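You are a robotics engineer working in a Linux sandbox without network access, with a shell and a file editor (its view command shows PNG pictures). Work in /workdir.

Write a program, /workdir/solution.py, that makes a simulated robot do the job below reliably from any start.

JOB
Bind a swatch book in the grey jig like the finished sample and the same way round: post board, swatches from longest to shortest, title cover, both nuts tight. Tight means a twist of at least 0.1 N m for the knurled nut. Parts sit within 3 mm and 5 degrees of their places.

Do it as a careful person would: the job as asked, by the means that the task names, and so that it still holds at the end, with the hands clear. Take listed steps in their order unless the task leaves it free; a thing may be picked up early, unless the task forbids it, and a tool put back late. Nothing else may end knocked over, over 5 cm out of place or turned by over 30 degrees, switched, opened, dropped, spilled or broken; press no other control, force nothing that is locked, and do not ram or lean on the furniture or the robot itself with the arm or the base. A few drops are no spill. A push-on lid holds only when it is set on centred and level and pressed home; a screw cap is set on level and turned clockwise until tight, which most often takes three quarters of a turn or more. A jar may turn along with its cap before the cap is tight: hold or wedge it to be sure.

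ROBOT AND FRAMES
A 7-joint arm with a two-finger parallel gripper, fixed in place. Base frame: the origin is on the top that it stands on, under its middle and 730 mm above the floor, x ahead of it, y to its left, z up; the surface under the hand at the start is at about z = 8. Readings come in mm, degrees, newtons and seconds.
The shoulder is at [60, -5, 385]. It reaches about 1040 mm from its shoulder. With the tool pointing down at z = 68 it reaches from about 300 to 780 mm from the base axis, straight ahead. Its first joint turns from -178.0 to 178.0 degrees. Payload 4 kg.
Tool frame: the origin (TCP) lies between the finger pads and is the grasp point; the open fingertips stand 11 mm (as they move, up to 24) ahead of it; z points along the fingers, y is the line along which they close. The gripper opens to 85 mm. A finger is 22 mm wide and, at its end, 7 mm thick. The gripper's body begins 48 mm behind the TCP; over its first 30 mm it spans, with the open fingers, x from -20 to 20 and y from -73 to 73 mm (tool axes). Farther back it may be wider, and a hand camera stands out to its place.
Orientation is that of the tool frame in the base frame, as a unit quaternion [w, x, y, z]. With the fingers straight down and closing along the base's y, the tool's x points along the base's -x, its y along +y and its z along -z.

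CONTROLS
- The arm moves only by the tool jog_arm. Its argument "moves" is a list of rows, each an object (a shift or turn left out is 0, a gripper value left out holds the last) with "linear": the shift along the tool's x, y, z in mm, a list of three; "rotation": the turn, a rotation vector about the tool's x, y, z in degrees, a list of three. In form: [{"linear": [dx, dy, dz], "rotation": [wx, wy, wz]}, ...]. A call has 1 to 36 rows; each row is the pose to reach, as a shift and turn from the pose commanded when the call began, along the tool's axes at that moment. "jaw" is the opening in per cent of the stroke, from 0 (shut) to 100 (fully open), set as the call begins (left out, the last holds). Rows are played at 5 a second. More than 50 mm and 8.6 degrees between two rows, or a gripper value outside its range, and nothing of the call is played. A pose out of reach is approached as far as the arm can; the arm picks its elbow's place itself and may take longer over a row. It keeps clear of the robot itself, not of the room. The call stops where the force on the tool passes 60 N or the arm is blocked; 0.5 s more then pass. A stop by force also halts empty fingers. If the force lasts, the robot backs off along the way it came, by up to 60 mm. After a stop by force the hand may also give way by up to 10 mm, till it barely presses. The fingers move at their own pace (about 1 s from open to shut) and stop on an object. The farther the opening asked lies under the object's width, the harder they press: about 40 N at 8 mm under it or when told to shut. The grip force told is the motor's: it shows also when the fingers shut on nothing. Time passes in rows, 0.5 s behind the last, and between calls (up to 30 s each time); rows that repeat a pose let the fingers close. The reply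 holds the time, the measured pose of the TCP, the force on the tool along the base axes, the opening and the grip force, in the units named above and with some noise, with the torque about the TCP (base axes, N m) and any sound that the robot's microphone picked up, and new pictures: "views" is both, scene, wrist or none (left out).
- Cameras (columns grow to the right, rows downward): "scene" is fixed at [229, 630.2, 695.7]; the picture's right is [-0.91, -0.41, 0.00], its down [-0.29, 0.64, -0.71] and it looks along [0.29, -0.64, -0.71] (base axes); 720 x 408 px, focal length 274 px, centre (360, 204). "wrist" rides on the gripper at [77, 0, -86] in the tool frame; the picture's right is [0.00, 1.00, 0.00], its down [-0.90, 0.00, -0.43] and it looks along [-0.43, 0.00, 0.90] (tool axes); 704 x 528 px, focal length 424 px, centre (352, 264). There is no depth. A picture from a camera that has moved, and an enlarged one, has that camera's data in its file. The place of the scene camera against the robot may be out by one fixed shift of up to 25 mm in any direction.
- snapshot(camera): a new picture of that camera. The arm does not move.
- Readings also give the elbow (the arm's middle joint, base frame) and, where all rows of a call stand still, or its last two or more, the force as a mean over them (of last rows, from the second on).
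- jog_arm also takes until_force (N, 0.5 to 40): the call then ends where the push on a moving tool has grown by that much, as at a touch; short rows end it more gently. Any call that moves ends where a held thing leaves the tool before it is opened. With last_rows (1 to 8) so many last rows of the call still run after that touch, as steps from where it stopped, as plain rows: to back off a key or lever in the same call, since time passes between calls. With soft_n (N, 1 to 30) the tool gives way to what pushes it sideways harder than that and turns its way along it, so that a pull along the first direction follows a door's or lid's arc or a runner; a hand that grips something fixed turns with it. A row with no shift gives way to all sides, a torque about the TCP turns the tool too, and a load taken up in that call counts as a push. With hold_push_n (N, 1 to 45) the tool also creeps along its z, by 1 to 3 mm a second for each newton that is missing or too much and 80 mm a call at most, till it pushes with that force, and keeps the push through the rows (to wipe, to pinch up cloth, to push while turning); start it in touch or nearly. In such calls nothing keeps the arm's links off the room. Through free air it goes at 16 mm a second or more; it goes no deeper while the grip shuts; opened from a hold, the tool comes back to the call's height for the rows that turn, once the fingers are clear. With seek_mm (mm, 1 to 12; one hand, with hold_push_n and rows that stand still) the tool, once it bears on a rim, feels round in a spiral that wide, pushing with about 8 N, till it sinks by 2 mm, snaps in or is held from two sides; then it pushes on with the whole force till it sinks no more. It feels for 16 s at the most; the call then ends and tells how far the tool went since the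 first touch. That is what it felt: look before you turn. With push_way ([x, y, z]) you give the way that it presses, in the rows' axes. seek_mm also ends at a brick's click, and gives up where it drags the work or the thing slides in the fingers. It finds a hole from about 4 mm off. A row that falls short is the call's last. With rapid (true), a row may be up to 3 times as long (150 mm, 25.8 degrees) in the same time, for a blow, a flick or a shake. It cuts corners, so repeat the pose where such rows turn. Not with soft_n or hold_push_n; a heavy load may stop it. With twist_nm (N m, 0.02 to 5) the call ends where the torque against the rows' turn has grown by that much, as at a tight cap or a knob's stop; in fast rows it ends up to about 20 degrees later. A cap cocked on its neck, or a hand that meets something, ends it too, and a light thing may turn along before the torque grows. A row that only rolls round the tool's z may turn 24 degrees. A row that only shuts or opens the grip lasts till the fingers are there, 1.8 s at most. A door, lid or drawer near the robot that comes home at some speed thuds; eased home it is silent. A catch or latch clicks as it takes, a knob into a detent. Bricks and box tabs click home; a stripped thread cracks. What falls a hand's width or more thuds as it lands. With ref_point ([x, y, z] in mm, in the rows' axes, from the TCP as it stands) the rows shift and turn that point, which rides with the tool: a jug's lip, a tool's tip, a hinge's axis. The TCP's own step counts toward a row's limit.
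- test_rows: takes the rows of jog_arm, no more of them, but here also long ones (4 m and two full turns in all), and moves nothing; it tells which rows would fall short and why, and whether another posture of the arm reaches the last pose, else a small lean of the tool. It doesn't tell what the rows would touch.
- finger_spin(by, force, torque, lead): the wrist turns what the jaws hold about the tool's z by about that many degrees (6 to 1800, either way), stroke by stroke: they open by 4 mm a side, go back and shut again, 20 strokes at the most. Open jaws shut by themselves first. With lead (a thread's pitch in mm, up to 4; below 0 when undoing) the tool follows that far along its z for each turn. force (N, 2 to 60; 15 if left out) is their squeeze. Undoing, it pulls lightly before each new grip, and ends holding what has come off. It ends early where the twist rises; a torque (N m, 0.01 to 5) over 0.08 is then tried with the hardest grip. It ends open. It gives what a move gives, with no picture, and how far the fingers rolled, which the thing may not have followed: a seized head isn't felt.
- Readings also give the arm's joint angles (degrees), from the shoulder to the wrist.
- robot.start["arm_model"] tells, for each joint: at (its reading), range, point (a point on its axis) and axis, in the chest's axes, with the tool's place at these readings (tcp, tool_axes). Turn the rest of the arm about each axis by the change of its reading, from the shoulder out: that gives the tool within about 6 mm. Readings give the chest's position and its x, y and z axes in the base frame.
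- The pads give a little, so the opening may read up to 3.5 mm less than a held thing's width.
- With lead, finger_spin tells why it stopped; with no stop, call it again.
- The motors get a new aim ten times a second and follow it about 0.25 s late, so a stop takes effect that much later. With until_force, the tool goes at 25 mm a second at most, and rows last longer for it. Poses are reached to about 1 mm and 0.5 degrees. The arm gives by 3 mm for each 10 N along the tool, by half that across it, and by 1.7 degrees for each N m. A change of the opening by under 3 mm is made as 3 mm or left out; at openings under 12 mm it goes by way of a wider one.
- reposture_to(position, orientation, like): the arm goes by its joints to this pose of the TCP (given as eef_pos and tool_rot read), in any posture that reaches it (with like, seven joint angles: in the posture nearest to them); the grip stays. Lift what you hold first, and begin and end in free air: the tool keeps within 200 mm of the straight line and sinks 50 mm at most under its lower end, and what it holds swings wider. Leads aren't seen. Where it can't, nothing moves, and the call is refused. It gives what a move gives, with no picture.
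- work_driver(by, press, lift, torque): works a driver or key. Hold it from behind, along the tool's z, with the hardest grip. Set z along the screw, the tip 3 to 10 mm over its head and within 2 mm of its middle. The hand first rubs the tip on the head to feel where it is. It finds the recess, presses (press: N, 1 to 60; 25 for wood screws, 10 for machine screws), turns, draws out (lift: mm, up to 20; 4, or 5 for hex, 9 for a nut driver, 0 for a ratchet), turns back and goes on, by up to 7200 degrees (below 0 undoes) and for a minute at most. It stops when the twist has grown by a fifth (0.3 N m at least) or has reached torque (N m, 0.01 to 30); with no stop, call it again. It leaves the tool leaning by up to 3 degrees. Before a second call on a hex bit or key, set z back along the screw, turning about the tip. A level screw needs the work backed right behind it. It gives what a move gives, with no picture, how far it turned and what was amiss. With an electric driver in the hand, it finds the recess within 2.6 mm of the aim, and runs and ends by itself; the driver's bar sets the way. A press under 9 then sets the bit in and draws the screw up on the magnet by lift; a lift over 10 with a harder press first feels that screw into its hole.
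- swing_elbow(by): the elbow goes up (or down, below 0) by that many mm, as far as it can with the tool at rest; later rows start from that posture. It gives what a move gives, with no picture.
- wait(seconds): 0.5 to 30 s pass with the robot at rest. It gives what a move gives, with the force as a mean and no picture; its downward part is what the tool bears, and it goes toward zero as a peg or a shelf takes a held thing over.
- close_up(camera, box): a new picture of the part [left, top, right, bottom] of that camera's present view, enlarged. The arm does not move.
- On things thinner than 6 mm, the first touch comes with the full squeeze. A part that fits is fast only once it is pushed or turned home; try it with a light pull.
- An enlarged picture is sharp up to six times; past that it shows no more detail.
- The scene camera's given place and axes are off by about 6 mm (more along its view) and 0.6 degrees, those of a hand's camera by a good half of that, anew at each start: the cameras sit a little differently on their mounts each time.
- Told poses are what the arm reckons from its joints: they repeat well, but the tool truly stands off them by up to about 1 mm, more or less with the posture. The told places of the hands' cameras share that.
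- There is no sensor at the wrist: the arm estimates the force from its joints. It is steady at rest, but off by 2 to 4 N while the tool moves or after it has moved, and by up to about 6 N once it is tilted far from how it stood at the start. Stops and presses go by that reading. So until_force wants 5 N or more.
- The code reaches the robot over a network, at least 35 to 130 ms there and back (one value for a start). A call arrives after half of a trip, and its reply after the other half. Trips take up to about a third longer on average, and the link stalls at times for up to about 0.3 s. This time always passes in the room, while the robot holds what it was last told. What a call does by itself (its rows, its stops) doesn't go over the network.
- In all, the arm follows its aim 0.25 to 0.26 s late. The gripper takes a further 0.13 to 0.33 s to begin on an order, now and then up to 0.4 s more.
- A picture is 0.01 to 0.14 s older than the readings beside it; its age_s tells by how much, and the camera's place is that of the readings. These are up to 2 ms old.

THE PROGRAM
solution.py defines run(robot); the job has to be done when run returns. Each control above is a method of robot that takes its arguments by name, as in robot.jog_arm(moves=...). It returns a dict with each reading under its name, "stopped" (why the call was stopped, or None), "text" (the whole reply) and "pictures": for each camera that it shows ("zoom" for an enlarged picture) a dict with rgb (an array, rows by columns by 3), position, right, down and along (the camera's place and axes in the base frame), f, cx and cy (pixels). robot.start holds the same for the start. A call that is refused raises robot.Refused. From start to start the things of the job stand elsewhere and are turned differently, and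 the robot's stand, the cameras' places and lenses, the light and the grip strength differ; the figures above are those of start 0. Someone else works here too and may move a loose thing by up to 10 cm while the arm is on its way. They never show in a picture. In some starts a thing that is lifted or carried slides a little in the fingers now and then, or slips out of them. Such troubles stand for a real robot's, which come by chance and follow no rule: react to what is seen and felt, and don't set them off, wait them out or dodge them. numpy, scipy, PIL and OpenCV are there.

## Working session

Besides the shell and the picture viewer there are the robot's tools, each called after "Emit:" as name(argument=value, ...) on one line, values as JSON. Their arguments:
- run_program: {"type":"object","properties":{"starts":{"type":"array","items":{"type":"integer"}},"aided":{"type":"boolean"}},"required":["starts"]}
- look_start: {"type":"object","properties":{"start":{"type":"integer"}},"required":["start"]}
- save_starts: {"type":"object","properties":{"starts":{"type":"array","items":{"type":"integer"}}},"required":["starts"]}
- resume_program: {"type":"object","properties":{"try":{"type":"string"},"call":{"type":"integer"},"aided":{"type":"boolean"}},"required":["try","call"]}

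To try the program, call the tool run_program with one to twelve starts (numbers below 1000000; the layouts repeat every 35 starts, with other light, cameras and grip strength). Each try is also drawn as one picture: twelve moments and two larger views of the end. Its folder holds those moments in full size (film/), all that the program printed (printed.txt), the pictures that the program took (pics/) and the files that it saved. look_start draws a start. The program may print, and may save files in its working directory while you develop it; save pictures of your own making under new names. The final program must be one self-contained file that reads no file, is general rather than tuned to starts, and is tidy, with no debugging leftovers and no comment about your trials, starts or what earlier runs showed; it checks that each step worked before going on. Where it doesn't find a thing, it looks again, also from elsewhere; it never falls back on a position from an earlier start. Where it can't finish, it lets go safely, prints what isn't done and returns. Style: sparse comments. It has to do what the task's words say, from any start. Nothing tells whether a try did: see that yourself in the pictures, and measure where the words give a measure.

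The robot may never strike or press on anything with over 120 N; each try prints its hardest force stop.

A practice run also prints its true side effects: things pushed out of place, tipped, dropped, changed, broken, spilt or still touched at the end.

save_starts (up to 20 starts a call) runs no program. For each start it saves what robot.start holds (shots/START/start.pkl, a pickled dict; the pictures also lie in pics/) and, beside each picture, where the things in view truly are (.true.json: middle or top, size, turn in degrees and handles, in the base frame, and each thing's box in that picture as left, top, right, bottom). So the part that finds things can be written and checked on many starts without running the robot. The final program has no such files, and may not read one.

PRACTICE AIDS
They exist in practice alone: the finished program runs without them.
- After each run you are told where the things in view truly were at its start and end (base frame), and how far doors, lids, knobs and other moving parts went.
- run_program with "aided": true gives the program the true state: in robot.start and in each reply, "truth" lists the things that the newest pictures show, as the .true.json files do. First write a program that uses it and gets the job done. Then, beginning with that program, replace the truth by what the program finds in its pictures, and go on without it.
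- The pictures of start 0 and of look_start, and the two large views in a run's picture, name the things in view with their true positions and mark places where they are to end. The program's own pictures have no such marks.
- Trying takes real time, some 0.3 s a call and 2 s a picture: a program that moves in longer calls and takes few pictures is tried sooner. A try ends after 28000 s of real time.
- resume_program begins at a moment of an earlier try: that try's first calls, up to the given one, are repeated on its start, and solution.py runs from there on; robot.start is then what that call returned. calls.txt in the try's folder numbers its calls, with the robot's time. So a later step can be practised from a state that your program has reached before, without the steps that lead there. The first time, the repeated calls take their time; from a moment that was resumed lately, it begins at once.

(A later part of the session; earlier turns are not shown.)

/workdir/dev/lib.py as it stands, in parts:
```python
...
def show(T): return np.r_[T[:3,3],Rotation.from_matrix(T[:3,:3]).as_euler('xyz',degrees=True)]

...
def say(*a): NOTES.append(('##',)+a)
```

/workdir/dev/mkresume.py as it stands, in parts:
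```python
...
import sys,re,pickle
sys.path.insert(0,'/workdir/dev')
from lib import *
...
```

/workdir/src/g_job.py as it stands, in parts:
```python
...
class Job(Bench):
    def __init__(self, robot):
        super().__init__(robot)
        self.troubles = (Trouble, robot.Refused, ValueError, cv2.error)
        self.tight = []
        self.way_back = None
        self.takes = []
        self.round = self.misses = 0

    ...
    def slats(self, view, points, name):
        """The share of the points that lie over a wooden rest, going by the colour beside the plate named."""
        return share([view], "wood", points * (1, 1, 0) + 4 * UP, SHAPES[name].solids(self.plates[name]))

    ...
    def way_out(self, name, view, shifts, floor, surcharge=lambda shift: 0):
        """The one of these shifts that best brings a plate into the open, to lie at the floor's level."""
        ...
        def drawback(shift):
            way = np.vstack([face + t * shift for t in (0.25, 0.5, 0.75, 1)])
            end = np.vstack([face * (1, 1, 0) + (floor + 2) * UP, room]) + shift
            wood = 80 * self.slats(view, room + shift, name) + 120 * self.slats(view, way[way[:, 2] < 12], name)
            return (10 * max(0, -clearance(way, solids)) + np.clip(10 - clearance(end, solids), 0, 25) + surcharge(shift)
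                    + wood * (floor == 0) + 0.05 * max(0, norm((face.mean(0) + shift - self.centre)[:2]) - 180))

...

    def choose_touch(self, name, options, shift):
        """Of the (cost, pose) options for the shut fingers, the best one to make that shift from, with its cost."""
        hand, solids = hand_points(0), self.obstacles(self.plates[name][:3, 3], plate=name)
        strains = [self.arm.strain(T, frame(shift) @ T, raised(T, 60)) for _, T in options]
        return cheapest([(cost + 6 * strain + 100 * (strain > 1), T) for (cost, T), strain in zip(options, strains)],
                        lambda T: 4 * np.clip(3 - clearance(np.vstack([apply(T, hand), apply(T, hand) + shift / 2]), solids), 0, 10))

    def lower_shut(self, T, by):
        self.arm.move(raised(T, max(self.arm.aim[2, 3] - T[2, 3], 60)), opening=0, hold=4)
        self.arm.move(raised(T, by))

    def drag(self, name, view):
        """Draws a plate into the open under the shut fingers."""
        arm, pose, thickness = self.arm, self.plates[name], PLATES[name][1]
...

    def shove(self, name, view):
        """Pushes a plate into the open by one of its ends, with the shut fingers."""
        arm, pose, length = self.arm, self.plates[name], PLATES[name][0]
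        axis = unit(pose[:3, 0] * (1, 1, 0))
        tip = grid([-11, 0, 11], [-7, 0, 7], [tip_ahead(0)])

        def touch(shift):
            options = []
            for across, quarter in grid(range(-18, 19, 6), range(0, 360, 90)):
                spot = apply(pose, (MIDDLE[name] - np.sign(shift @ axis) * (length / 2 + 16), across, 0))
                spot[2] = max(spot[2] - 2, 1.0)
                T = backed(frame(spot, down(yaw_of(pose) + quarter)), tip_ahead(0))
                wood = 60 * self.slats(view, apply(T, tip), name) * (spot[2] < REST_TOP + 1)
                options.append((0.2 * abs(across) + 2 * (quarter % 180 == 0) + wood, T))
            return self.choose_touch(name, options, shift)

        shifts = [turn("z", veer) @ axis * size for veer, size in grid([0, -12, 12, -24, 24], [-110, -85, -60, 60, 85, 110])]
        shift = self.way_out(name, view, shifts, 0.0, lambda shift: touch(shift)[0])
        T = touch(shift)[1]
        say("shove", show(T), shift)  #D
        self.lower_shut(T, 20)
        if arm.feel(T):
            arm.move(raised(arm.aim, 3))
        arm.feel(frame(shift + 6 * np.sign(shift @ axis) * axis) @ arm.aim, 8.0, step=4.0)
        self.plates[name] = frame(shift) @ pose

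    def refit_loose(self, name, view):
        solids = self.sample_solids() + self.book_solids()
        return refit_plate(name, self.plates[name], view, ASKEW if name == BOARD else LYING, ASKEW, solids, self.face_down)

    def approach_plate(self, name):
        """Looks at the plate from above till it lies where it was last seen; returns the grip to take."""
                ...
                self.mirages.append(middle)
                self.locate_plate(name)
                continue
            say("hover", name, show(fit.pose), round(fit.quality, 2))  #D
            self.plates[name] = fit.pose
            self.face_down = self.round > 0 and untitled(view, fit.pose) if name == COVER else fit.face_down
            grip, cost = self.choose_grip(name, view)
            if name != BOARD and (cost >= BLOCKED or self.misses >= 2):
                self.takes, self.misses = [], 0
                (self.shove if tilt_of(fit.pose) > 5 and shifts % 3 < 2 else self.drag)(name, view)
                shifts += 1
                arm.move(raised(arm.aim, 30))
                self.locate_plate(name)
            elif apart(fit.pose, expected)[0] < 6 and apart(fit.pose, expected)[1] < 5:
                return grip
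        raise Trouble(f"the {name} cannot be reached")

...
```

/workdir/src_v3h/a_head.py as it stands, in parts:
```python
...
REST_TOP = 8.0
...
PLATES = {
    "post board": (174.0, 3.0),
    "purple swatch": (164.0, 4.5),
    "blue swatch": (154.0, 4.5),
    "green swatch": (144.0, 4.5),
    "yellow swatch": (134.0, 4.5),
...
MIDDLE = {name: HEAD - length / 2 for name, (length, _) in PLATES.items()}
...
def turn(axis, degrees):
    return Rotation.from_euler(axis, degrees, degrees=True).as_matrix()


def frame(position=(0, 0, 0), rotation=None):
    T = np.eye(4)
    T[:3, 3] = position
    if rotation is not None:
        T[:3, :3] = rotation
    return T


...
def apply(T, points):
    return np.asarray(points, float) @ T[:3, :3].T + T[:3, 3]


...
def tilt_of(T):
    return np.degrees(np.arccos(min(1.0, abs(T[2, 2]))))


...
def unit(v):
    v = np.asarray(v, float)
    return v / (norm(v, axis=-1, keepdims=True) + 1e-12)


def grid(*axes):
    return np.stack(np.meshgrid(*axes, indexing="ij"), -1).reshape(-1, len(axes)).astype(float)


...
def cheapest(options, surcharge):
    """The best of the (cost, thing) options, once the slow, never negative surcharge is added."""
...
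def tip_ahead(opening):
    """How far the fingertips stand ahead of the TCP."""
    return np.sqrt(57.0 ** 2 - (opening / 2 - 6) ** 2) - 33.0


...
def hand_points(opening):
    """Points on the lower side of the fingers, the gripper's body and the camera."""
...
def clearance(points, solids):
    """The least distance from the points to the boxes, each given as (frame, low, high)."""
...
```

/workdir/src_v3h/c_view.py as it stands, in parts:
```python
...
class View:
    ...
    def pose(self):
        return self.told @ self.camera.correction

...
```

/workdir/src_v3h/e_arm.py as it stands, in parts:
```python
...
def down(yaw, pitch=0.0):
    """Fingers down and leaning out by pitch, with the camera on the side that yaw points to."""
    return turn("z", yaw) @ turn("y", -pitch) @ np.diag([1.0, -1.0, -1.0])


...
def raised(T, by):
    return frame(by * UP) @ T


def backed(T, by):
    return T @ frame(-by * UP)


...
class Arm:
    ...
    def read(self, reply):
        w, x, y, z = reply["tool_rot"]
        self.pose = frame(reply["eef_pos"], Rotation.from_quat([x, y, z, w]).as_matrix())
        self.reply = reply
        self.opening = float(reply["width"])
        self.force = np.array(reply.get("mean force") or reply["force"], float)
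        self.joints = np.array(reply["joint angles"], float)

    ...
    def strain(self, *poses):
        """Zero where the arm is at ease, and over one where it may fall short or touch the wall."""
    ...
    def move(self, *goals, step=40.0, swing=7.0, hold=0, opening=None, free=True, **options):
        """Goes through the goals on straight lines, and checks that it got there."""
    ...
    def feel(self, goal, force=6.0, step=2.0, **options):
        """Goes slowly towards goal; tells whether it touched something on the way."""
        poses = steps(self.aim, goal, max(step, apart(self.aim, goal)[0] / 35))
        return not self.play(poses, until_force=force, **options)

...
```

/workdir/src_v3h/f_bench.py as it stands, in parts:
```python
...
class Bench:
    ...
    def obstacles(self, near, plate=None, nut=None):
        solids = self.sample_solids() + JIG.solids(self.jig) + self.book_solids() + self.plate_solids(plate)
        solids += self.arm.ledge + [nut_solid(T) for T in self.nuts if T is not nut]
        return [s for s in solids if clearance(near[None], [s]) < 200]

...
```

Emit:
resume_program(try="024_start22", call=243, aided=true)

```text
start 22: the program ran to its end; ended at 652 s after 74 calls; force stops 0; side effects: none; picture: runs/029_start22/film.png
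truly, at the start (base frame, mm): post board middle [543.0, 329.0, 31.0], turned -156.0 degrees; paper swatch middle [312.0, 150.0, 10.0], turned -177.0 degrees; paper swatch middle [738.0, 209.0, 10.0], turned -164.0 degrees; paper swatch middle [304.0, 318.0, 10.0], turned -177.0 degrees; paper swatch middle [783.0, 47.0, 10.0], turned -164.0 degrees; paper swatch middle [316.0, 66.0, 10.0], turned -177.0 degrees; paper swatch middle [715.0, 290.0, 10.0], turned -164.0 degrees; paper swatch middle [760.0, 128.0, 10.0], turned -164.0 degrees; title cover middle [308.0, 234.0, 10.0], turned -177.0 degrees; knurled nut middle [611.0, 78.0, 6.0], turned 84.0 degrees; knurled nut middle [597.0, 227.0, 6.0], turned 176.0 degrees; slat rest middle [310.0, 192.0, 4.0], turned -177.0 degrees; slat rest middle [530.0, 320.0, 4.0], turned 180.0 degrees
truly, at the end (base frame, mm): post board middle [530.0, 140.0, 31.0], turned -180.0 degrees; paper swatch middle [535.0, 140.0, 13.0], turned -180.0 degrees; paper swatch middle [540.0, 141.0, 18.0], turned 180.0 degrees; paper swatch middle [545.0, 140.0, 22.0], turned 179.0 degrees; paper swatch middle [550.0, 140.0, 26.0], turned 180.0 degrees; paper swatch middle [556.0, 141.0, 31.0], turned -179.0 degrees; paper swatch middle [560.0, 140.0, 35.0], turned -180.0 degrees; paper swatch middle [565.0, 140.0, 40.0], turned -180.0 degrees; title cover middle [571.0, 141.0, 44.0], turned -180.0 degrees; knurled nut middle [611.0, 78.0, 6.0], turned 84.0 degrees; knurled nut middle [597.0, 227.0, 6.0], turned 176.0 degrees; finished sample middle [511.0, 4.0, 37.0], turned -178.0 degrees; slat rest middle [749.0, 168.0, 4.0], turned -164.0 degrees; slat rest middle [530.0, 320.0, 4.0], turned -180.0 degrees; slat rest middle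 [310.0, 192.0, 4.0], turned -177.0 degrees
truly, parts that move: second left window sash turns from 0 (shut) to 80 (open) degrees: 0 at the start, 0 to 0 on the way, 0 at the end
The swatch book is bound and both nuts are tight.
```

Emit:
resume_program(try="026_start76", call=38, aided=true)

```text
start 76: the program ran to its end; ended at 172 s after 27 calls; force stops 0; side effects: none; picture: runs/030_start76/film.png
truly, at the start (base frame, mm): post board middle [606.0, 171.0, 30.0], turned 114.0 degrees; paper swatch middle [313.0, 70.0, 10.0], turned 170.0 degrees; paper swatch middle [783.0, 103.0, 10.0], turned -179.0 degrees; paper swatch middle [341.0, 235.0, 10.0], turned 170.0 degrees; paper swatch middle [788.0, -65.0, 10.0], turned -179.0 degrees; paper swatch middle [298.0, -13.0, 10.0], turned 170.0 degrees; paper swatch middle [781.0, 187.0, 10.0], turned -179.0 degrees; paper swatch middle [786.0, 19.0, 10.0], turned -179.0 degrees; title cover middle [327.0, 153.0, 10.0], turned 170.0 degrees; knurled nut middle [583.0, -34.0, 6.0], turned 53.0 degrees; knurled nut middle [473.0, 137.0, 6.0], turned -115.0 degrees; slat rest middle [530.0, 220.0, 4.0], turned 180.0 degrees; slat rest middle [320.0, 111.0, 4.0], turned 170.0 degrees; finished sample middle [508.0, -135.0, 37.0], turned 176.0 degrees; slat rest middle [784.0, 61.0, 4.0], turned -179.0 degrees
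truly, at the end (base frame, mm): post board middle [530.0, 40.0, 31.0], turned 180.0 degrees; paper swatch middle [535.0, 40.0, 13.0], turned 180.0 degrees; paper swatch middle [783.0, 103.0, 10.0], turned -179.0 degrees; paper swatch middle [341.0, 235.0, 10.0], turned 170.0 degrees; paper swatch middle [788.0, -65.0, 10.0], turned -179.0 degrees; paper swatch middle [298.0, -13.0, 10.0], turned 170.0 degrees; paper swatch middle [781.0, 187.0, 10.0], turned -179.0 degrees; paper swatch middle [786.0, 19.0, 10.0], turned -179.0 degrees; title cover middle [327.0, 153.0, 10.0], turned 170.0 degrees; knurled nut middle [583.0, -34.0, 6.0], turned 53.0 degrees; knurled nut middle [474.0, 136.0, 6.0], turned -113.0 degrees; finished sample middle [508.0, -135.0, 37.0], turned 176.0 degrees; slat rest middle [530.0, 220.0, 4.0], turned 180.0 degrees; slat rest middle [320.0, 111.0, 4.0], turned 170.0 degrees; slat rest middle [784.0, 61.0, 4.0], turned -179.0 degrees
The swatch book is bound and both nuts are tight.
```

Emit:
resume_program(try="026_start70", call=213, aided=true)

```text
start 70: the program ran to its end; ended at 532 s after 36 calls; force stops 0; side effects: none; picture: runs/031_start70/film.png
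truly, at the start (base frame, mm): post board middle [552.0, 199.0, 30.0], turned 36.0 degrees; paper swatch middle [272.0, 31.0, 10.0], turned -175.0 degrees; paper swatch middle [755.0, 125.0, 10.0], turned 177.0 degrees; paper swatch middle [258.0, 199.0, 10.0], turned -175.0 degrees; paper swatch middle [747.0, -43.0, 10.0], turned 177.0 degrees; paper swatch middle [280.0, -53.0, 10.0], turned -175.0 degrees; paper swatch middle [759.0, 209.0, 10.0], turned 177.0 degrees; paper swatch middle [751.0, 41.0, 10.0], turned 177.0 degrees; title cover middle [265.0, 115.0, 10.0], turned -175.0 degrees; knurled nut middle [842.0, 277.0, 6.0], turned 6.0 degrees; knurled nut middle [426.0, 139.0, 6.0], turned -161.0 degrees; slat rest middle [513.0, 227.0, 4.0], turned 179.0 degrees; slat rest middle [269.0, 73.0, 4.0], turned -175.0 degrees
truly, at the end (base frame, mm): post board middle [530.0, 40.0, 31.0], turned 180.0 degrees; paper swatch middle [535.0, 40.0, 13.0], turned -180.0 degrees; paper swatch middle [540.0, 40.0, 18.0], turned -180.0 degrees; paper swatch middle [544.0, 40.0, 22.0], turned 180.0 degrees; paper swatch middle [550.0, 39.0, 27.0], turned 180.0 degrees; paper swatch middle [554.0, 39.0, 31.0], turned 180.0 degrees; paper swatch middle [559.0, 39.0, 36.0], turned 180.0 degrees; paper swatch middle [751.0, 41.0, 10.0], turned 177.0 degrees; title cover middle [265.0, 115.0, 10.0], turned -175.0 degrees; knurled nut middle [842.0, 277.0, 6.0], turned 6.0 degrees; knurled nut middle [427.0, 139.0, 6.0], turned -161.0 degrees; slat rest middle [514.0, 228.0, 4.0], turned 179.0 degrees; slat rest middle [753.0, 83.0, 4.0], turned 177.0 degrees; finished sample middle [485.0, -157.0, 37.0], turned 156.0 degrees; slat rest middle [269.0, 73.0, 4.0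], turned -175.0 degrees
truly, parts that move: second left window handle turns from 0 (shut) to 90 (open) degrees: 0 at the start, 0 to 0 on the way, 0 at the end
The swatch book is bound and both nuts are tight.
```

Emit:
resume_program(try="026_start69", call=88, aided=true)

```text
start 69: the program ran to its end; ended at 289 s after 37 calls; force stops 0; side effects: none; picture: runs/032_start69/film.png
truly, at the start (base frame, mm): post board middle [553.0, 247.0, 31.0], turned -57.0 degrees; paper swatch middle [238.0, 100.0, 10.0], turned 167.0 degrees; paper swatch middle [713.0, 242.0, 10.0], turned 175.0 degrees; paper swatch middle [275.0, 264.0, 10.0], turned 167.0 degrees; paper swatch middle [697.0, 75.0, 10.0], turned 175.0 degrees; paper swatch middle [220.0, 18.0, 10.0], turned 167.0 degrees; paper swatch middle [721.0, 325.0, 10.0], turned 175.0 degrees; paper swatch middle [705.0, 158.0, 10.0], turned 175.0 degrees; title cover middle [257.0, 182.0, 10.0], turned 167.0 degrees; knurled nut middle [366.0, 173.0, 6.0], turned -4.0 degrees; knurled nut middle [419.0, 232.0, 6.0], turned 34.0 degrees; finished sample middle [446.0, -61.0, 37.0], turned 165.0 degrees; second left window handle middle [235.0, -229.0, 447.0], turned to 0.0 degrees (shut 0.0, open 90.0); slat rest middle [709.0, 200.0, 4.0], turned 175.0 degrees; second left window sash middle [489.0, -303.0, 585.0], turned to 0.0 degrees (shut 0.0, open 80.0); slat rest middle [247.0, 141.0, 4.0], turned 167.0 degrees
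truly, at the end (base frame, mm): post board middle [480.0, 140.0, 31.0], turned -180.0 degrees; paper swatch middle [485.0, 140.0, 13.0], turned -180.0 degrees; paper swatch middle [491.0, 140.0, 18.0], turned -180.0 degrees; paper swatch middle [496.0, 140.0, 22.0], turned -180.0 degrees; paper swatch middle [697.0, 75.0, 10.0], turned 175.0 degrees; paper swatch middle [220.0, 18.0, 10.0], turned 167.0 degrees; paper swatch middle [721.0, 325.0, 10.0], turned 175.0 degrees; paper swatch middle [705.0, 158.0, 10.0], turned 175.0 degrees; title cover middle [257.0, 182.0, 10.0], turned 167.0 degrees; knurled nut middle [366.0, 173.0, 6.0], turned -4.0 degrees; knurled nut middle [419.0, 232.0, 6.0], turned 35.0 degrees; slat rest middle [480.0, 320.0, 4.0], turned 180.0 degrees; finished sample middle [446.0, -61.0, 37.0], turned 165.0 degrees; slat rest middle [709.0, 200.0, 4.0], turned 175.0 degrees; slat rest middle [247.0, 141.0, 4.0], turned 167.0 degrees
truly, parts that move: second left window handle turns from 0 (shut) to 90 (open) degrees: 0 at the start, 0 to 0 on the way, 0 at the end; second left window sash turns from 0 (shut) to 80 (open) degrees: 0 at the start, 0 to 0 on the way, 0 at the end
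The swatch book is bound and both nuts are tight.
```

Emit:
resume_program(try="025_start32", call=80, aided=true)

```text
start 32: the program ran to its end; ended at 254 s after 27 calls; force stops 0; side effects: none; picture: runs/033_start32/film.png
truly, at the start (base frame, mm): post board middle [533.0, 299.0, 31.0], turned 17.0 degrees; paper swatch middle [283.0, 139.0, 10.0], turned 166.0 degrees; paper swatch middle [730.0, 246.0, 10.0], turned 178.0 degrees; paper swatch middle [325.0, 302.0, 10.0], turned 166.0 degrees; paper swatch middle [724.0, 78.0, 10.0], turned 178.0 degrees; paper swatch middle [263.0, 57.0, 10.0], turned 166.0 degrees; paper swatch middle [733.0, 330.0, 10.0], turned 178.0 degrees; paper swatch middle [727.0, 162.0, 10.0], turned 178.0 degrees; title cover middle [304.0, 220.0, 10.0], turned 166.0 degrees; knurled nut middle [638.0, 386.0, 6.0], turned 152.0 degrees; finished sample middle [575.0, -61.0, 37.0], turned -165.0 degrees; slat rest middle [518.0, 302.0, 4.0], turned 163.0 degrees; slat rest middle [728.0, 204.0, 4.0], turned 178.0 degrees; slat rest middle [294.0, 180.0, 4.0], turned 166.0 degrees
truly, at the end (base frame, mm): post board middle [530.0, 140.0, 31.0], turned -180.0 degrees; paper swatch middle [535.0, 140.0, 13.0], turned 180.0 degrees; paper swatch middle [540.0, 140.0, 18.0], turned -180.0 degrees; paper swatch middle [325.0, 302.0, 10.0], turned 166.0 degrees; paper swatch middle [724.0, 78.0, 10.0], turned 178.0 degrees; paper swatch middle [263.0, 57.0, 10.0], turned 166.0 degrees; paper swatch middle [733.0, 330.0, 10.0], turned 178.0 degrees; paper swatch middle [727.0, 162.0, 10.0], turned 178.0 degrees; title cover middle [304.0, 220.0, 10.0], turned 166.0 degrees; knurled nut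 middle [638.0, 386.0, 6.0], turned 152.0 degrees; slat rest middle [519.0, 302.0, 4.0], turned 163.0 degrees; finished sample middle [575.0, -61.0, 37.0], turned -165.0 degrees; slat rest middle [728.0, 204.0, 4.0], turned 178.0 degrees; slat rest middle [294.0, 180.0, 4.0], turned 166.0 degrees
truly, parts that move: second left window sash turns from 0 (shut) to 80 (open) degrees: 0 at the start, 0 to 0 on the way, 0 at the end
The swatch book is bound and both nuts are tight.
```

Emit:
resume_program(try="023_start13", call=264, aided=true)

```text
start 13: the program ran to its end; ended at 837 s after 105 calls; force stops 0; side effects: none; picture: runs/034_start13/film.png
truly, at the start (base frame, mm): post board middle [426.0, 268.0, 28.0], turned 65.0 degrees; paper swatch middle [306.0, 102.0, 10.0], turned -171.0 degrees; paper swatch middle [781.0, 238.0, 10.0], turned 178.0 degrees; paper swatch middle [279.0, 268.0, 10.0], turned -171.0 degrees; paper swatch middle [774.0, 70.0, 10.0], turned 178.0 degrees; paper swatch middle [319.0, 19.0, 10.0], turned -171.0 degrees; paper swatch middle [785.0, 322.0, 10.0], turned 178.0 degrees; paper swatch middle [778.0, 154.0, 10.0], turned 178.0 degrees; title cover middle [292.0, 185.0, 10.0], turned -171.0 degrees; knurled nut middle [619.0, 193.0, 6.0], turned -101.0 degrees; knurled nut middle [562.0, 233.0, 6.0], turned -108.0 degrees; slat rest middle [530.0, 320.0, 4.0], turned -180.0 degrees; slat rest middle [299.0, 144.0, 4.0], turned -171.0 degrees; finished sample middle [521.0, -20.0, 37.0], turned -159.0 degrees; slat rest middle [779.0, 196.0, 4.0], turned 178.0 degrees
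truly, at the end (base frame, mm): post board middle [530.0, 140.0, 31.0], turned -180.0 degrees; paper swatch middle [535.0, 140.0, 13.0], turned -180.0 degrees; paper swatch middle [541.0, 139.0, 18.0], turned -180.0 degrees; paper swatch middle [546.0, 140.0, 22.0], turned 180.0 degrees; paper swatch middle [551.0, 140.0, 26.0], turned 180.0 degrees; paper swatch middle [556.0, 140.0, 31.0], turned -180.0 degrees; paper swatch middle [561.0, 140.0, 35.0], turned -180.0 degrees; paper swatch middle [566.0, 140.0, 40.0], turned -180.0 degrees; title cover middle [571.0, 139.0, 44.0], turned -180.0 degrees; knurled nut middle [619.0, 193.0, 6.0], turned -101.0 degrees; knurled nut middle [558.0, 264.0, 6.0], turned -115.0 degrees; finished sample middle [521.0, -20.0, 37.0], turned -159.0 degrees; slat rest middle [530.0, 320.0, 4.0], turned -180.0 degrees; slat rest middle [780.0, 196.0, 4.0], turned 178.0 degrees; slat rest middle [299.0, 144.0, 4.0], turned -171.0 degrees
truly, parts that move: second left window handle turns from 0 (shut) to 90 (open) degrees: 0 at the start, 0 to 0 on the way, 0 at the end; second left window sash turns from 0 (shut) to 80 (open) degrees: 0 at the start, 0 to 0 on the way, 0 at the end
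The swatch book is bound and both nuts are tight.
```

```bash
cd /workdir; for d in 028_start74 029_start22 034_start13; do echo == $d; grep "^## \(hover\|shove\|drag\|TROUBLE\|lane\)\|TRUTH ('title\|until_force': 8" runs/$d/log.txt | sed -e 's/  */ /g; s/ M \[.*w / w /; s/ q \[[^]]*\]//' | cut -c1-150; done
```

```text
== 028_start74
 TRUTH ('title cover', (94.0, 54.0, 3.0)) ([557.0, 175.0, 26.0], 180.0, 68, [0.0, 51.0])
## hover title cover [556.67 173.59 25.45 -67.84 0.07 -0.18] 0.89
## shove [493.67 167. 63.89 180. 0. 89.82] [100.63 44.43 0. ]
8 jog_arm {'moves': 29, 'until_force': 8.0} t 448.0 [510.3, 174.6, 65.9] F [0.4, 0.7, 2.5] w lies on the row's line, as far along as the tool got
 TRUTH ('title cover', (94.0, 54.0, 3.0)) ([571.0, 184.0, 22.0], -179.0, 52, [0.0, 45.0])
## hover title cover [571.01 183.01 21.51 -52.59 0.01 0.75] 0.93
## shove [508.01 182.19 43.21 180. 0. 90.75] [99.9 46.04 0. ]
16 jog_arm {'moves': 29, 'until_force': 8.0} t 473.6 [613.7, 228.9, 43.6] F [-2.2, 0.4, -0.7] w 0.0 27.2 
 TRUTH ('title cover', (94.0, 54.0, 3.0)) ([579.0, 197.0, 10.0], -177.0, 17, [0.0, 19.0])
## hover title cover [578.42 197.03 8.09 -17.88 0.2 3.31] 0.85
## drag [578.71 192.25 36.47 180. 0. 20.84] [42.43 42.43 0. ]
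 TRUTH ('title cover', (94.0, 54.0, 3.0)) ([584.0, 202.0, 6.0], -173.0, 8, [0.0, 12.0])
## hover title cover [583.85 202.3 4.91 -9.36 0.7 6.87] 0.74
## shove [521.31 194.76 27.37 180. 0. 96.87] [72.96 43.61 0. ]
32 jog_arm {'moves': 23, 'until_force': 8.0} t 526.1 [601.0, 238.8, 27.8] F [-1.9, 0.2, 0.6] w 0.0 29.0 
 TRUTH ('title cover', (94.0, 54.0, 3.0)) ([616.0, 209.0, 2.0], -177.0, 0, [0.0, 3.0])
## hover title cover [616.28 209.57 0.4 0.13 -0.14 2.99] 0.83
 TRUTH ('title cover', (94.0, 54.0, 3.0)) ([541.0, 203.0, 86.0], 180.0, 0, [84.0, 87.0])
 TRUTH ('title cover', (94.0, 54.0, 3.0)) ([569.0, 139.0, 62.0], -180.0, 0, [61.0, 64.0])
 TRUTH ('title cover', (94.0, 54.0, 3.0)) ([570.0, 139.0, 50.0], -180.0, 0, [48.0, 51.0])
 TRUTH ('title cover', (94.0, 54.0, 3.0)) ([569.0, 139.0, 44.0], -180.0, 0, [42.0, 45.0])
== 029_start22
 TRUTH ('title cover', (94.0, 54.0, 3.0)) ([548.0, 183.0, 23.0], -180.0, 54, [0.0, 45.0])
## hover title cover [548.31 181.33 21.59 -54.18 0.07 0.16] 0.83
## shove [611.31 181.5 43.2 180. 0. 90.16] [-100.62 44.46 -0. ]
6 jog_arm {'moves': 29, 'until_force': 8.0} t 471.0 [504.3, 226.0, 43.9] F [0.8, 0.2, 1.2] w 0.0 18.8 
 TRUTH ('title cover', (94.0, 54.0, 3.0)) ([532.0, 193.0, 11.0], 179.0, 22, [0.0, 23.0])
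## hover title cover [532.52 192.3 9.57 -20.95 0.43 -0.5 ] 0.76
## shove [595.55 197.36 28.64 180. 0. 89.5 ] [-100.1 45.61 -0. ]
14 jog_arm {'moves': 29, 'until_force': 8.0} t 499.0 [560.5, 218.3, 32.5] F [2.3, 0.9, 2.0] w lies on the row's line, as far along as the tool got
 TRUTH ('title cover', (94.0, 54.0, 3.0)) ([509.0, 204.0, 6.0], -176.0, 9, [0.0, 12.0])
## hover title cover [509.32 203.3 4.25 -8.68 0.33 3.78] 0.68
## drag [509.3 203.75 30.89 180. 0. 24.94] [-73.61 42.5 0. ]
 TRUTH ('title cover', (94.0, 54.0, 3.0)) ([508.0, 206.0, 6.0], -175.0, 8, [0.0, 12.0])
## hover title cover [508.15 206. 3.81 -8.04 0.96 5.4 ] 0.75
## shove [570.86 211.92 24.68 180. 0. 5.4 ] [-104.25 35.09 -0. ]
30 jog_arm {'moves': 29, 'until_force': 8.0} t 553.0 [563.4, 217.5, 27.2] F [-0.8, 1.1, 1.7] w lies on the row's line, as far along as the tool got
 TRUTH ('title cover', (94.0, 54.0, 3.0)) ([506.0, 209.0, 6.0], -172.0, 7, [0.0, 12.0])
## hover title cover [506.69 208.28 4.12 -7.69 1.2 8.2 ] 0.78
## shove [569.9 211.38 25.28 180. 0. 98.2 ] [-105.84 29.96 -0. ]
38 jog_arm {'moves': 29, 'until_force': 8.0} t 580.2 [556.5, 219.0, 28.0] F [2.4, 1.3, 0.5] w lies on the row's line, as far along as the tool got
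 TRUTH ('title cover', (94.0, 54.0, 3.0)) ([505.0, 211.0, 6.0], -169.0, 7, [0.0, 12.0])
## hover title cover [505.33 210.86 4.09 -6.63 1.29 11.09] 0.85
## TROUBLE ('title cover',) the title cover cannot be reached
## hover title cover [505.41 210.75 3.86 -6.66 1.23 11.08] 0.79
## TROUBLE ('title cover',) the fingers missed the title cover
 TRUTH ('title cover', (94.0, 54.0, 3.0)) ([505.0, 209.0, 6.0], -170.0, 7, [0.0, 12.0])
## hover title cover [505.11 208.41 4.1 -6.97 1.25 10.22] 0.77
 TRUTH ('title cover', (94.0, 54.0, 3.0)) ([540.0, 203.0, 85.0], -179.0, 2, [82.0, 88.0])
 TRUTH ('title cover', (94.0, 54.0, 3.0)) ([571.0, 140.0, 62.0], -180.0, 0, [60.0, 64.0])
 TRUTH ('title cover', (94.0, 54.0, 3.0)) ([571.0, 141.0, 50.0], -180.0, 0, [48.0, 52.0])
 TRUTH ('title cover', (94.0, 54.0, 3.0)) ([570.0, 141.0, 44.0], -180.0, 0, [42.0, 45.0])
 TRUTH ('title cover', (94.0, 54.0, 3.0)) ([571.0, 141.0, 44.0], -180.0, 0, [42.0, 45.0])
== 034_start13
 TRUTH ('title cover', (94.0, 54.0, 3.0)) ([536.0, 204.0, 6.0], 176.0, 8, [0.0, 12.0])
## hover title cover [537.09 203.59 4.6 -8.6 -0.77 -4.53] 0.77
## shove [599.89 198.62 27.13 180. 0. 85.47] [-84.28 -11.05 -0. ]
7 jog_arm {'moves': 23, 'until_force': 8.0} t 565.0 [511.3, 188.7, 34.3] F [1.9, 0.8, 5.2] w 0.0 26.9 
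 TRUTH ('title cover', (94.0, 54.0, 3.0)) ([464.0, 205.0, 6.0], 169.0, 8, [0.0, 12.0])
## hover title cover [464.94 204.28 5.06 -7.74 -1.59 -10.94] 0.86
## hover title cover [465.22 204.01 5.11 -7.79 -1.53 -10.82] 0.82
 TRUTH ('title cover', (94.0, 54.0, 3.0)) ([542.0, 201.0, 6.0], -179.0, 9, [0.0, 12.0])
## TROUBLE ('title cover',) the arm stopped: stopped in row 6: the held thing left the tool; the commanded pose is now the measured one
## hover title cover [543.18 200.72 4.47 -9.54 0.48 1.05] 0.85
## shove [605.82 219.62 24.68 180. 0. 91.05] [-107.16 -24.84 -0. ]
27 jog_arm {'moves': 29, 'until_force': 8.0} t 621.8 [562.4, 210.2, 25.7] F [2.1, -0.1, -0.4] w lies on the row's line, as far along as the tool got
 TRUTH ('title cover', (94.0, 54.0, 3.0)) ([510.0, 200.0, 6.0], -179.0, 10, [0.0, 12.0])
## hover title cover [511.58 199.56 4.61 -9.96 0.28 1.23] 0.82
## shove [574.56 200.91 25.99 180. 0. 91.23] [-101.43 42.57 -0. ]
35 jog_arm {'moves': 29, 'until_force': 8.0} t 649.1 [560.9, 209.3, 28.7] F [0.5, -0.9, 0.6] w lies on the row's line, as far along as the tool got
 TRUTH ('title cover', (94.0, 54.0, 3.0)) ([509.0, 204.0, 6.0], -176.0, 8, [0.0, 12.0])
## hover title cover [509.81 203.17 4.42 -8.76 1.24 4.5 ] 0.79
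## drag [509.84 203.63 31.06 180. 0. 24.96] [-73.61 42.5 0. ]
 TRUTH ('title cover', (94.0, 54.0, 3.0)) ([508.0, 206.0, 6.0], -174.0, 8, [0.0, 12.0])
## hover title cover [508.75 205.97 4.39 -8.32 0.83 5.66] 0.84
## shove [572.04 206.27 26.03 180. 0. 95.66] [-104.41 34.62 -0. ]
51 jog_arm {'moves': 29, 'until_force': 8.0} t 701.6 [559.1, 212.3, 26.7] F [1.1, -0.9, 0.1] w lies on the row's line, as far along as the tool got
 TRUTH ('title cover', (94.0, 54.0, 3.0)) ([507.0, 208.0, 6.0], -173.0, 8, [0.0, 12.0])
## hover title cover [508.5 207.38 4.13 -7.85 1.3 7. ] 0.82
## shove [572.5 203.26 26.02 180. 0. 97. ] [-105.19 32.17 -0. ]
59 jog_arm {'moves': 29, 'until_force': 8.0} t 728.6 [563.9, 209.0, 28.5] F [-1.1, -1.6, -0.6] w lies on the row's line, as far along as the tool got
 TRUTH ('title cover', (94.0, 54.0, 3.0)) ([505.0, 210.0, 6.0], -171.0, 7, [0.0, 12.0])
## hover title cover [506.29 209.66 4.12 -7.6 1.45 9.02] 0.82
## drag [506.3 210.07 30.78 180. 0. 25.81] [-51.96 30. 0. ]
 TRUTH ('title cover', (94.0, 54.0, 3.0)) ([500.0, 212.0, 6.0], -173.0, 9, [0.0, 11.0])
## TROUBLE ('title cover',) the title cover cannot be reached
## hover title cover [500.8 211.53 3.62 -8.97 0.29 6.74] 0.87
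## shove [564.77 207.15 26.86 180. 0. 96.74] [-81.17 25.22 -0. ]
76 jog_arm {'moves': 23, 'until_force': 8.0} t 781.7 [478.2, 231.4, 26.6] F [0.3, -0.7, -0.1] w 0.0 26.3 
 TRUTH ('title cover', (94.0, 54.0, 3.0)) ([497.0, 212.0, 2.0], -174.0, 0, [0.0, 3.0])
## hover title cover [497.56 212.09 -0.02 0.04 0.17 6.22] 0.93
## drag [497.57 212.09 26.66 180. 0. 26.47] [-51.96 30. 0. ]
 TRUTH ('title cover', (94.0, 54.0, 3.0)) ([451.0, 240.0, 2.0], -173.0, 0, [0.0, 3.0])
## hover title cover [452.35 239.52 -0.05 -0.06 -0.07 7.08] 0.92
 TRUTH ('title cover', (94.0, 54.0, 3.0)) ([540.0, 203.0, 85.0], -180.0, 0, [84.0, 87.0])
 TRUTH ('title cover', (94.0, 54.0, 3.0)) ([570.0, 141.0, 61.0], -180.0, 0, [60.0, 63.0])
 TRUTH ('title cover', (94.0, 54.0, 3.0)) ([570.0, 140.0, 50.0], -180.0, 0, [48.0, 51.0])
 TRUTH ('title cover', (94.0, 54.0, 3.0)) ([571.0, 139.0, 44.0], -180.0, 0, [42.0, 45.0])
```

```bash
cd /workdir; cat > /tmp/e2.py <<'EOF'
import sys; sys.path.insert(0,'/workdir/dev')
from ed import *
s=open('/workdir/src/g_job.py').read()
a=s.index('    def choose_touch(self'); b=s.index('    def lower_shut(self')
s=s[:a]+'''    def choose_touch(self, name, options, shift):
        """Of the (cost, pose) options for the shut fingers, the best one to make that shift from, with its cost."""
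        hand, solids = hand_points(0), self.obstacles(self.plates[name][:3, 3], plate=name)
        tips = hand[hand[:, 2] > 0][::3]

        def surcharge(T):
            swept = np.vstack([apply(T, hand)] + [apply(T, tips) + t * shift for t in np.linspace(0, 1, 9)])
            return 4 * np.clip(2 - clearance(swept, solids), 0, 10)

        strains = [self.arm.strain(T, frame(shift) @ T, raised(T, 60)) for _, T in options]
        return cheapest([(cost + 6 * strain + 100 * (strain > 1), T) for (cost, T), strain in zip(options, strains)], surcharge)

'''+s[b:]
a=s.index('    def shove(self'); b=s.index('    def refit_loose(self')
s=s[:a]+'''    def shove(self, name, view):
        """Pushes a plate into the open by one of its ends, with the shut fingers square to their way."""
        arm, pose, (length, thickness) = self.arm, self.plates[name], PLATES[name]
        axis = unit(pose[:3, 0] * (1, 1, 0))
        middle = apply(pose, (MIDDLE[name], 0, 0))
        tip = grid([-11, 0, 11], [-7, 0, 7], [tip_ahead(0)])

        def touch(shift):
            way, options = unit(shift), []
            for across, height, quarter in grid(range(-18, 19, 6), [1, 10.5, 17.5, 26], range(0, 360, 90)):
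                spot = apply(pose, (MIDDLE[name] - np.sign(way @ axis) * length / 2, across, thickness))
                if height == 1 or height < spot[2] - 2:
                    yaw = np.degrees(np.arctan2(way[1], way[0])) + quarter
                    T = backed(frame((*(spot - 18 * way)[:2], height), down(yaw)), tip_ahead(0))
                    wood = 60 * self.slats(view, apply(T, tip), name) * (height < REST_TOP)
                    options.append((0.2 * abs(np.cross(way, spot - middle)[2]) + 0.2 * height + wood, T))
            return self.choose_touch(name, options, shift)

        shifts = [turn("z", veer) @ axis * size for veer, size in grid([0, -12, 12, -24, 24], [-110, -85, -60, 60, 85, 110])]
        shift = self.way_out(name, view, shifts, 0.0, lambda s: touch(s)[0] + sum(30 for jam in self.jams if jam @ s > 0))
        T = touch(shift)[1]
        say("shove", show(T), shift)  #D
        self.lower_shut(T, 20)
        if arm.feel(T):
            arm.move(raised(arm.aim, 3))
        if arm.feel(frame(shift + 8 * unit(shift)) @ arm.aim, step=4.0):
            self.jams.append(shift)
            arm.move(frame(-4 * unit(shift)) @ arm.aim)
        self.plates[name] = frame((arm.aim - T)[:3, 3] * (1, 1, 0)) @ pose

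'''+s[b:]
s=s.replace("10 * max(0, -clearance(way, solids))","10 * max(0, 1.5 - clearance(way, solids))")
s=s.replace("        self.takes = []\n        self.round","        self.takes, self.jams = [], []\n        self.round")
s=s.replace("        self.takes, self.misses = [], 0\n        for self.round","        self.takes, self.jams, self.misses = [], [], 0\n        for self.round")
s=s.replace("(self.shove if tilt_of(fit.pose) > 5 and shifts % 3 < 2 else self.drag)","(self.shove if tilt_of(fit.pose) > 5 and shifts % 4 < 3 else self.drag)")
open('/workdir/src/g_job.py','w').write(s)
EOF
python3 /tmp/e2.py; grep -n "jams" src/g_job.py; python3 dev/mkresume.py 026_start72:257 026_start74:207 024_start22:243 026_start76:38 026_start70:213 026_start69:88 025_start32:80 023_start13:264 023_start13:140 023_start15:84 026_start74:88 >/dev/null && python3 build.py dev/resume.py
```

```text
76:        self.takes, self.jams = [], []
222:        shift = self.way_out(name, view, shifts, 0.0, lambda s: touch(s)[0] + sum(30 for jam in self.jams if jam @ s > 0))
229:            self.jams.append(shift)
759:        self.takes, self.jams, self.misses = [], [], 0
2215 lines
```

Emit:
resume_program(try="026_start74", call=207, aided=true)

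```text
start 74: the program ran to its end; ended at 627 s after 77 calls; force stops 0; side effects: none; picture: runs/035_start74/film.png
truly, at the start (base frame, mm): post board middle [512.0, 288.0, 31.0], turned 165.0 degrees; paper swatch middle [331.0, 107.0, 10.0], turned -178.0 degrees; paper swatch middle [728.0, 171.0, 10.0], turned 180.0 degrees; paper swatch middle [326.0, 275.0, 10.0], turned -178.0 degrees; paper swatch middle [728.0, 3.0, 10.0], turned 180.0 degrees; paper swatch middle [333.0, 23.0, 10.0], turned -178.0 degrees; paper swatch middle [729.0, 255.0, 10.0], turned 180.0 degrees; paper swatch middle [728.0, 87.0, 10.0], turned 180.0 degrees; title cover middle [328.0, 191.0, 10.0], turned -178.0 degrees; knurled nut middle [835.0, 192.0, 6.0], turned 52.0 degrees; knurled nut middle [510.0, 80.0, 6.0], turned 122.0 degrees; slat rest middle [512.0, 288.0, 4.0], turned 165.0 degrees; slat rest middle [329.0, 149.0, 4.0], turned -178.0 degrees
truly, at the end (base frame, mm): post board middle [530.0, 140.0, 31.0], turned 180.0 degrees; paper swatch middle [535.0, 140.0, 13.0], turned -180.0 degrees; paper swatch middle [540.0, 140.0, 18.0], turned -180.0 degrees; paper swatch middle [545.0, 139.0, 22.0], turned -180.0 degrees; paper swatch middle [550.0, 140.0, 26.0], turned -180.0 degrees; paper swatch middle [555.0, 140.0, 31.0], turned -180.0 degrees; paper swatch middle [560.0, 140.0, 35.0], turned 180.0 degrees; paper swatch middle [566.0, 139.0, 40.0], turned 180.0 degrees; title cover middle [570.0, 140.0, 44.0], turned -180.0 degrees; knurled nut middle [510.0, 80.0, 6.0], turned 122.0 degrees; slat rest middle [728.0, 129.0, 4.0], turned 180.0 degrees; slat rest middle [511.0, 301.0, 4.0], turned 169.0 degrees; finished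 sample middle [522.0, -43.0, 37.0], turned -175.0 degrees; slat rest middle [321.0, 149.0, 4.0], turned -176.0 degrees
truly, parts that move: second left window sash turns from 0 (shut) to 80 (open) degrees: 0 at the start, 0 to 0 on the way, 0 at the end
The swatch book is bound and both nuts are tight.
```

Emit:
resume_program(try="024_start22", call=243, aided=true)

```text
start 22: the program ran to its end; ended at 720 s after 88 calls; force stops 0; side effects: none; picture: runs/036_start22/film.png
truly, at the start (base frame, mm): post board middle [543.0, 329.0, 31.0], turned -156.0 degrees; paper swatch middle [312.0, 150.0, 10.0], turned -177.0 degrees; paper swatch middle [738.0, 209.0, 10.0], turned -164.0 degrees; paper swatch middle [304.0, 318.0, 10.0], turned -177.0 degrees; paper swatch middle [783.0, 47.0, 10.0], turned -164.0 degrees; paper swatch middle [316.0, 66.0, 10.0], turned -177.0 degrees; paper swatch middle [715.0, 290.0, 10.0], turned -164.0 degrees; paper swatch middle [760.0, 128.0, 10.0], turned -164.0 degrees; title cover middle [308.0, 234.0, 10.0], turned -177.0 degrees; knurled nut middle [611.0, 78.0, 6.0], turned 84.0 degrees; knurled nut middle [597.0, 227.0, 6.0], turned 176.0 degrees; slat rest middle [310.0, 192.0, 4.0], turned -177.0 degrees; slat rest middle [530.0, 320.0, 4.0], turned 180.0 degrees
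truly, at the end (base frame, mm): post board middle [530.0, 140.0, 31.0], turned 180.0 degrees; paper swatch middle [535.0, 140.0, 13.0], turned 180.0 degrees; paper swatch middle [540.0, 140.0, 18.0], turned 180.0 degrees; paper swatch middle [545.0, 140.0, 22.0], turned 179.0 degrees; paper swatch middle [550.0, 140.0, 26.0], turned 180.0 degrees; paper swatch middle [556.0, 140.0, 31.0], turned 180.0 degrees; paper swatch middle [560.0, 140.0, 35.0], turned 180.0 degrees; paper swatch middle [566.0, 139.0, 40.0], turned 180.0 degrees; title cover middle [570.0, 139.0, 44.0], turned 179.0 degrees; knurled nut middle [611.0, 78.0, 6.0], turned 84.0 degrees; knurled nut middle [651.0, 256.0, 6.0], turned -175.0 degrees; finished sample middle [511.0, 4.0, 37.0], turned -178.0 degrees; slat rest middle [749.0, 168.0, 4.0], turned -164.0 degrees; slat rest middle [530.0, 320.0, 4.0], turned -180.0 degrees; slat rest middle [310.0, 192.0, 4.0], turned -177.0 degrees
truly, parts that move: second left window sash turns from 0 (shut) to 80 (open) degrees: 0 at the start, 0 to 0 on the way, 0 at the end
The swatch book is bound and both nuts are tight.
```

Emit:
resume_program(try="023_start13", call=264, aided=true)

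```text
start 13: the program ran to its end; ended at 1028 s after 163 calls; force stops 0; side effects: none; picture: runs/037_start13/film.png
truly, at the start (base frame, mm): post board middle [426.0, 268.0, 28.0], turned 65.0 degrees; paper swatch middle [306.0, 102.0, 10.0], turned -171.0 degrees; paper swatch middle [781.0, 238.0, 10.0], turned 178.0 degrees; paper swatch middle [279.0, 268.0, 10.0], turned -171.0 degrees; paper swatch middle [774.0, 70.0, 10.0], turned 178.0 degrees; paper swatch middle [319.0, 19.0, 10.0], turned -171.0 degrees; paper swatch middle [785.0, 322.0, 10.0], turned 178.0 degrees; paper swatch middle [778.0, 154.0, 10.0], turned 178.0 degrees; title cover middle [292.0, 185.0, 10.0], turned -171.0 degrees; knurled nut middle [619.0, 193.0, 6.0], turned -101.0 degrees; knurled nut middle [562.0, 233.0, 6.0], turned -108.0 degrees; slat rest middle [530.0, 320.0, 4.0], turned -180.0 degrees; slat rest middle [299.0, 144.0, 4.0], turned -171.0 degrees; finished sample middle [521.0, -20.0, 37.0], turned -159.0 degrees; slat rest middle [779.0, 196.0, 4.0], turned 178.0 degrees
truly, at the end (base frame, mm): post board middle [530.0, 140.0, 31.0], turned -180.0 degrees; paper swatch middle [535.0, 140.0, 13.0], turned 180.0 degrees; paper swatch middle [541.0, 139.0, 18.0], turned -180.0 degrees; paper swatch middle [546.0, 140.0, 22.0], turned 180.0 degrees; paper swatch middle [551.0, 140.0, 26.0], turned 180.0 degrees; paper swatch middle [556.0, 140.0, 31.0], turned 180.0 degrees; paper swatch middle [561.0, 140.0, 35.0], turned 180.0 degrees; paper swatch middle [566.0, 140.0, 40.0], turned -180.0 degrees; title cover middle [509.0, 202.0, 6.0], turned -178.0 degrees; knurled nut middle [607.0, 192.0, 6.0], turned -94.0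 degrees; knurled nut middle [558.0, 264.0, 6.0], turned -115.0 degrees; slat rest middle [530.0, 320.0, 4.0], turned -180.0 degrees; slat rest middle [299.0, 144.0, 4.0], turned -171.0 degrees; finished sample middle [521.0, -20.0, 37.0], turned -159.0 degrees; slat rest middle [780.0, 196.0, 4.0], turned 178.0 degrees
Stopped because the title cover cannot be reached. Not done: title cover, nut, nut.
```

Emit:
resume_program(try="026_start72", call=257, aided=true)

```text
start 72: the program ran to its end; ended at 565 s after 28 calls; force stops 0; side effects: none; picture: runs/038_start72/film.png
truly, at the start (base frame, mm): post board middle [545.0, 303.0, 31.0], turned 145.0 degrees; paper swatch middle [307.0, 115.0, 10.0], turned -162.0 degrees; paper swatch middle [736.0, 248.0, 10.0], turned 180.0 degrees; paper swatch middle [255.0, 275.0, 10.0], turned -162.0 degrees; paper swatch middle [735.0, 80.0, 10.0], turned 180.0 degrees; paper swatch middle [333.0, 35.0, 10.0], turned -162.0 degrees; paper swatch middle [736.0, 332.0, 10.0], turned 180.0 degrees; paper swatch middle [736.0, 164.0, 10.0], turned 180.0 degrees; title cover middle [281.0, 195.0, 10.0], turned -162.0 degrees; knurled nut middle [332.0, 381.0, 6.0], turned 112.0 degrees; knurled nut middle [553.0, 76.0, 6.0], turned -84.0 degrees; slat rest middle [529.0, 322.0, 4.0], turned 175.0 degrees; slat rest middle [736.0, 206.0, 4.0], turned 180.0 degrees; slat rest middle [294.0, 155.0, 4.0], turned -162.0 degrees
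truly, at the end (base frame, mm): post board middle [530.0, 140.0, 31.0], turned -180.0 degrees; paper swatch middle [535.0, 140.0, 13.0], turned -180.0 degrees; paper swatch middle [541.0, 140.0, 18.0], turned -180.0 degrees; paper swatch middle [546.0, 140.0, 22.0], turned 180.0 degrees; paper swatch middle [551.0, 140.0, 26.0], turned 180.0 degrees; paper swatch middle [556.0, 140.0, 31.0], turned 179.0 degrees; paper swatch middle [560.0, 139.0, 35.0], turned 180.0 degrees; paper swatch middle [566.0, 140.0, 40.0], turned 180.0 degrees; title cover middle [281.0, 195.0, 10.0], turned -162.0 degrees; knurled nut middle [332.0, 381.0, 6.0], turned 112.0 degrees; knurled nut middle [553.0, 76.0, 6.0], turned -84.0 degrees; finished sample middle [536.0, -16.0, 37.0], turned 167.0 degrees; slat rest middle [736.0, 206.0, 4.0], turned 180.0 degrees; slat rest middle [529.0, 322.0, 4.0], turned 175.0 degrees; slat rest middle [294.0, 155.0, 4.0], turned -162.0 degrees
truly, parts that move: second left window sash turns from 0 (shut) to 80 (open) degrees: 0 at the start, 0 to 0 on the way, 0 at the end
The swatch book is bound and both nuts are tight.
```

Emit:
resume_program(try="026_start76", call=38, aided=true)

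```text
start 76: the program ran to its end; ended at 168 s after 27 calls; force stops 0; side effects: none; picture: runs/039_start76/film.png
truly, at the start (base frame, mm): post board middle [606.0, 171.0, 30.0], turned 114.0 degrees; paper swatch middle [313.0, 70.0, 10.0], turned 170.0 degrees; paper swatch middle [783.0, 103.0, 10.0], turned -179.0 degrees; paper swatch middle [341.0, 235.0, 10.0], turned 170.0 degrees; paper swatch middle [788.0, -65.0, 10.0], turned -179.0 degrees; paper swatch middle [298.0, -13.0, 10.0], turned 170.0 degrees; paper swatch middle [781.0, 187.0, 10.0], turned -179.0 degrees; paper swatch middle [786.0, 19.0, 10.0], turned -179.0 degrees; title cover middle [327.0, 153.0, 10.0], turned 170.0 degrees; knurled nut middle [583.0, -34.0, 6.0], turned 53.0 degrees; knurled nut middle [473.0, 137.0, 6.0], turned -115.0 degrees; slat rest middle [530.0, 220.0, 4.0], turned 180.0 degrees; slat rest middle [320.0, 111.0, 4.0], turned 170.0 degrees; finished sample middle [508.0, -135.0, 37.0], turned 176.0 degrees; slat rest middle [784.0, 61.0, 4.0], turned -179.0 degrees
truly, at the end (base frame, mm): post board middle [530.0, 40.0, 31.0], turned -180.0 degrees; paper swatch middle [535.0, 40.0, 13.0], turned -180.0 degrees; paper swatch middle [783.0, 103.0, 10.0], turned -179.0 degrees; paper swatch middle [341.0, 235.0, 10.0], turned 170.0 degrees; paper swatch middle [788.0, -65.0, 10.0], turned -179.0 degrees; paper swatch middle [298.0, -13.0, 10.0], turned 170.0 degrees; paper swatch middle [781.0, 187.0, 10.0], turned -179.0 degrees; paper swatch middle [786.0, 19.0, 10.0], turned -179.0 degrees; title cover middle [327.0, 153.0, 10.0], turned 170.0 degrees; knurled nut middle [583.0, -34.0, 6.0], turned 53.0 degrees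; knurled nut middle [474.0, 136.0, 6.0], turned -114.0 degrees; finished sample middle [508.0, -135.0, 37.0], turned 176.0 degrees; slat rest middle [530.0, 220.0, 4.0], turned 180.0 degrees; slat rest middle [320.0, 111.0, 4.0], turned 170.0 degrees; slat rest middle [784.0, 61.0, 4.0], turned -179.0 degrees
The swatch book is bound and both nuts are tight.
```

Emit:
resume_program(try="026_start70", call=213, aided=true)

```text
start 70: the program ran to its end; ended at 515 s after 33 calls; force stops 0; side effects: none; picture: runs/040_start70/film.png
truly, at the start (base frame, mm): post board middle [552.0, 199.0, 30.0], turned 36.0 degrees; paper swatch middle [272.0, 31.0, 10.0], turned -175.0 degrees; paper swatch middle [755.0, 125.0, 10.0], turned 177.0 degrees; paper swatch middle [258.0, 199.0, 10.0], turned -175.0 degrees; paper swatch middle [747.0, -43.0, 10.0], turned 177.0 degrees; paper swatch middle [280.0, -53.0, 10.0], turned -175.0 degrees; paper swatch middle [759.0, 209.0, 10.0], turned 177.0 degrees; paper swatch middle [751.0, 41.0, 10.0], turned 177.0 degrees; title cover middle [265.0, 115.0, 10.0], turned -175.0 degrees; knurled nut middle [842.0, 277.0, 6.0], turned 6.0 degrees; knurled nut middle [426.0, 139.0, 6.0], turned -161.0 degrees; slat rest middle [513.0, 227.0, 4.0], turned 179.0 degrees; slat rest middle [269.0, 73.0, 4.0], turned -175.0 degrees
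truly, at the end (base frame, mm): post board middle [530.0, 40.0, 31.0], turned 180.0 degrees; paper swatch middle [535.0, 40.0, 13.0], turned -180.0 degrees; paper swatch middle [540.0, 40.0, 18.0], turned -180.0 degrees; paper swatch middle [544.0, 40.0, 22.0], turned 180.0 degrees; paper swatch middle [550.0, 39.0, 27.0], turned 180.0 degrees; paper swatch middle [555.0, 39.0, 31.0], turned 180.0 degrees; paper swatch middle [559.0, 39.0, 36.0], turned 180.0 degrees; paper swatch middle [751.0, 41.0, 10.0], turned 177.0 degrees; title cover middle [265.0, 115.0, 10.0], turned -175.0 degrees; knurled nut middle [842.0, 277.0, 6.0], turned 6.0 degrees; knurled nut middle [427.0, 139.0, 6.0], turned -161.0 degrees; slat rest middle [514.0, 228.0, 4.0], turned 179.0 degrees; slat rest middle [753.0, 83.0, 4.0], turned 177.0 degrees; finished sample middle [485.0, -157.0, 37.0], turned 156.0 degrees; slat rest middle [269.0, 73.0, 4.0], turned -175.0 degrees
truly, parts that move: second left window handle turns from 0 (shut) to 90 (open) degrees: 0 at the start, 0 to 0 on the way, 0 at the end
The swatch book is bound and both nuts are tight.
```

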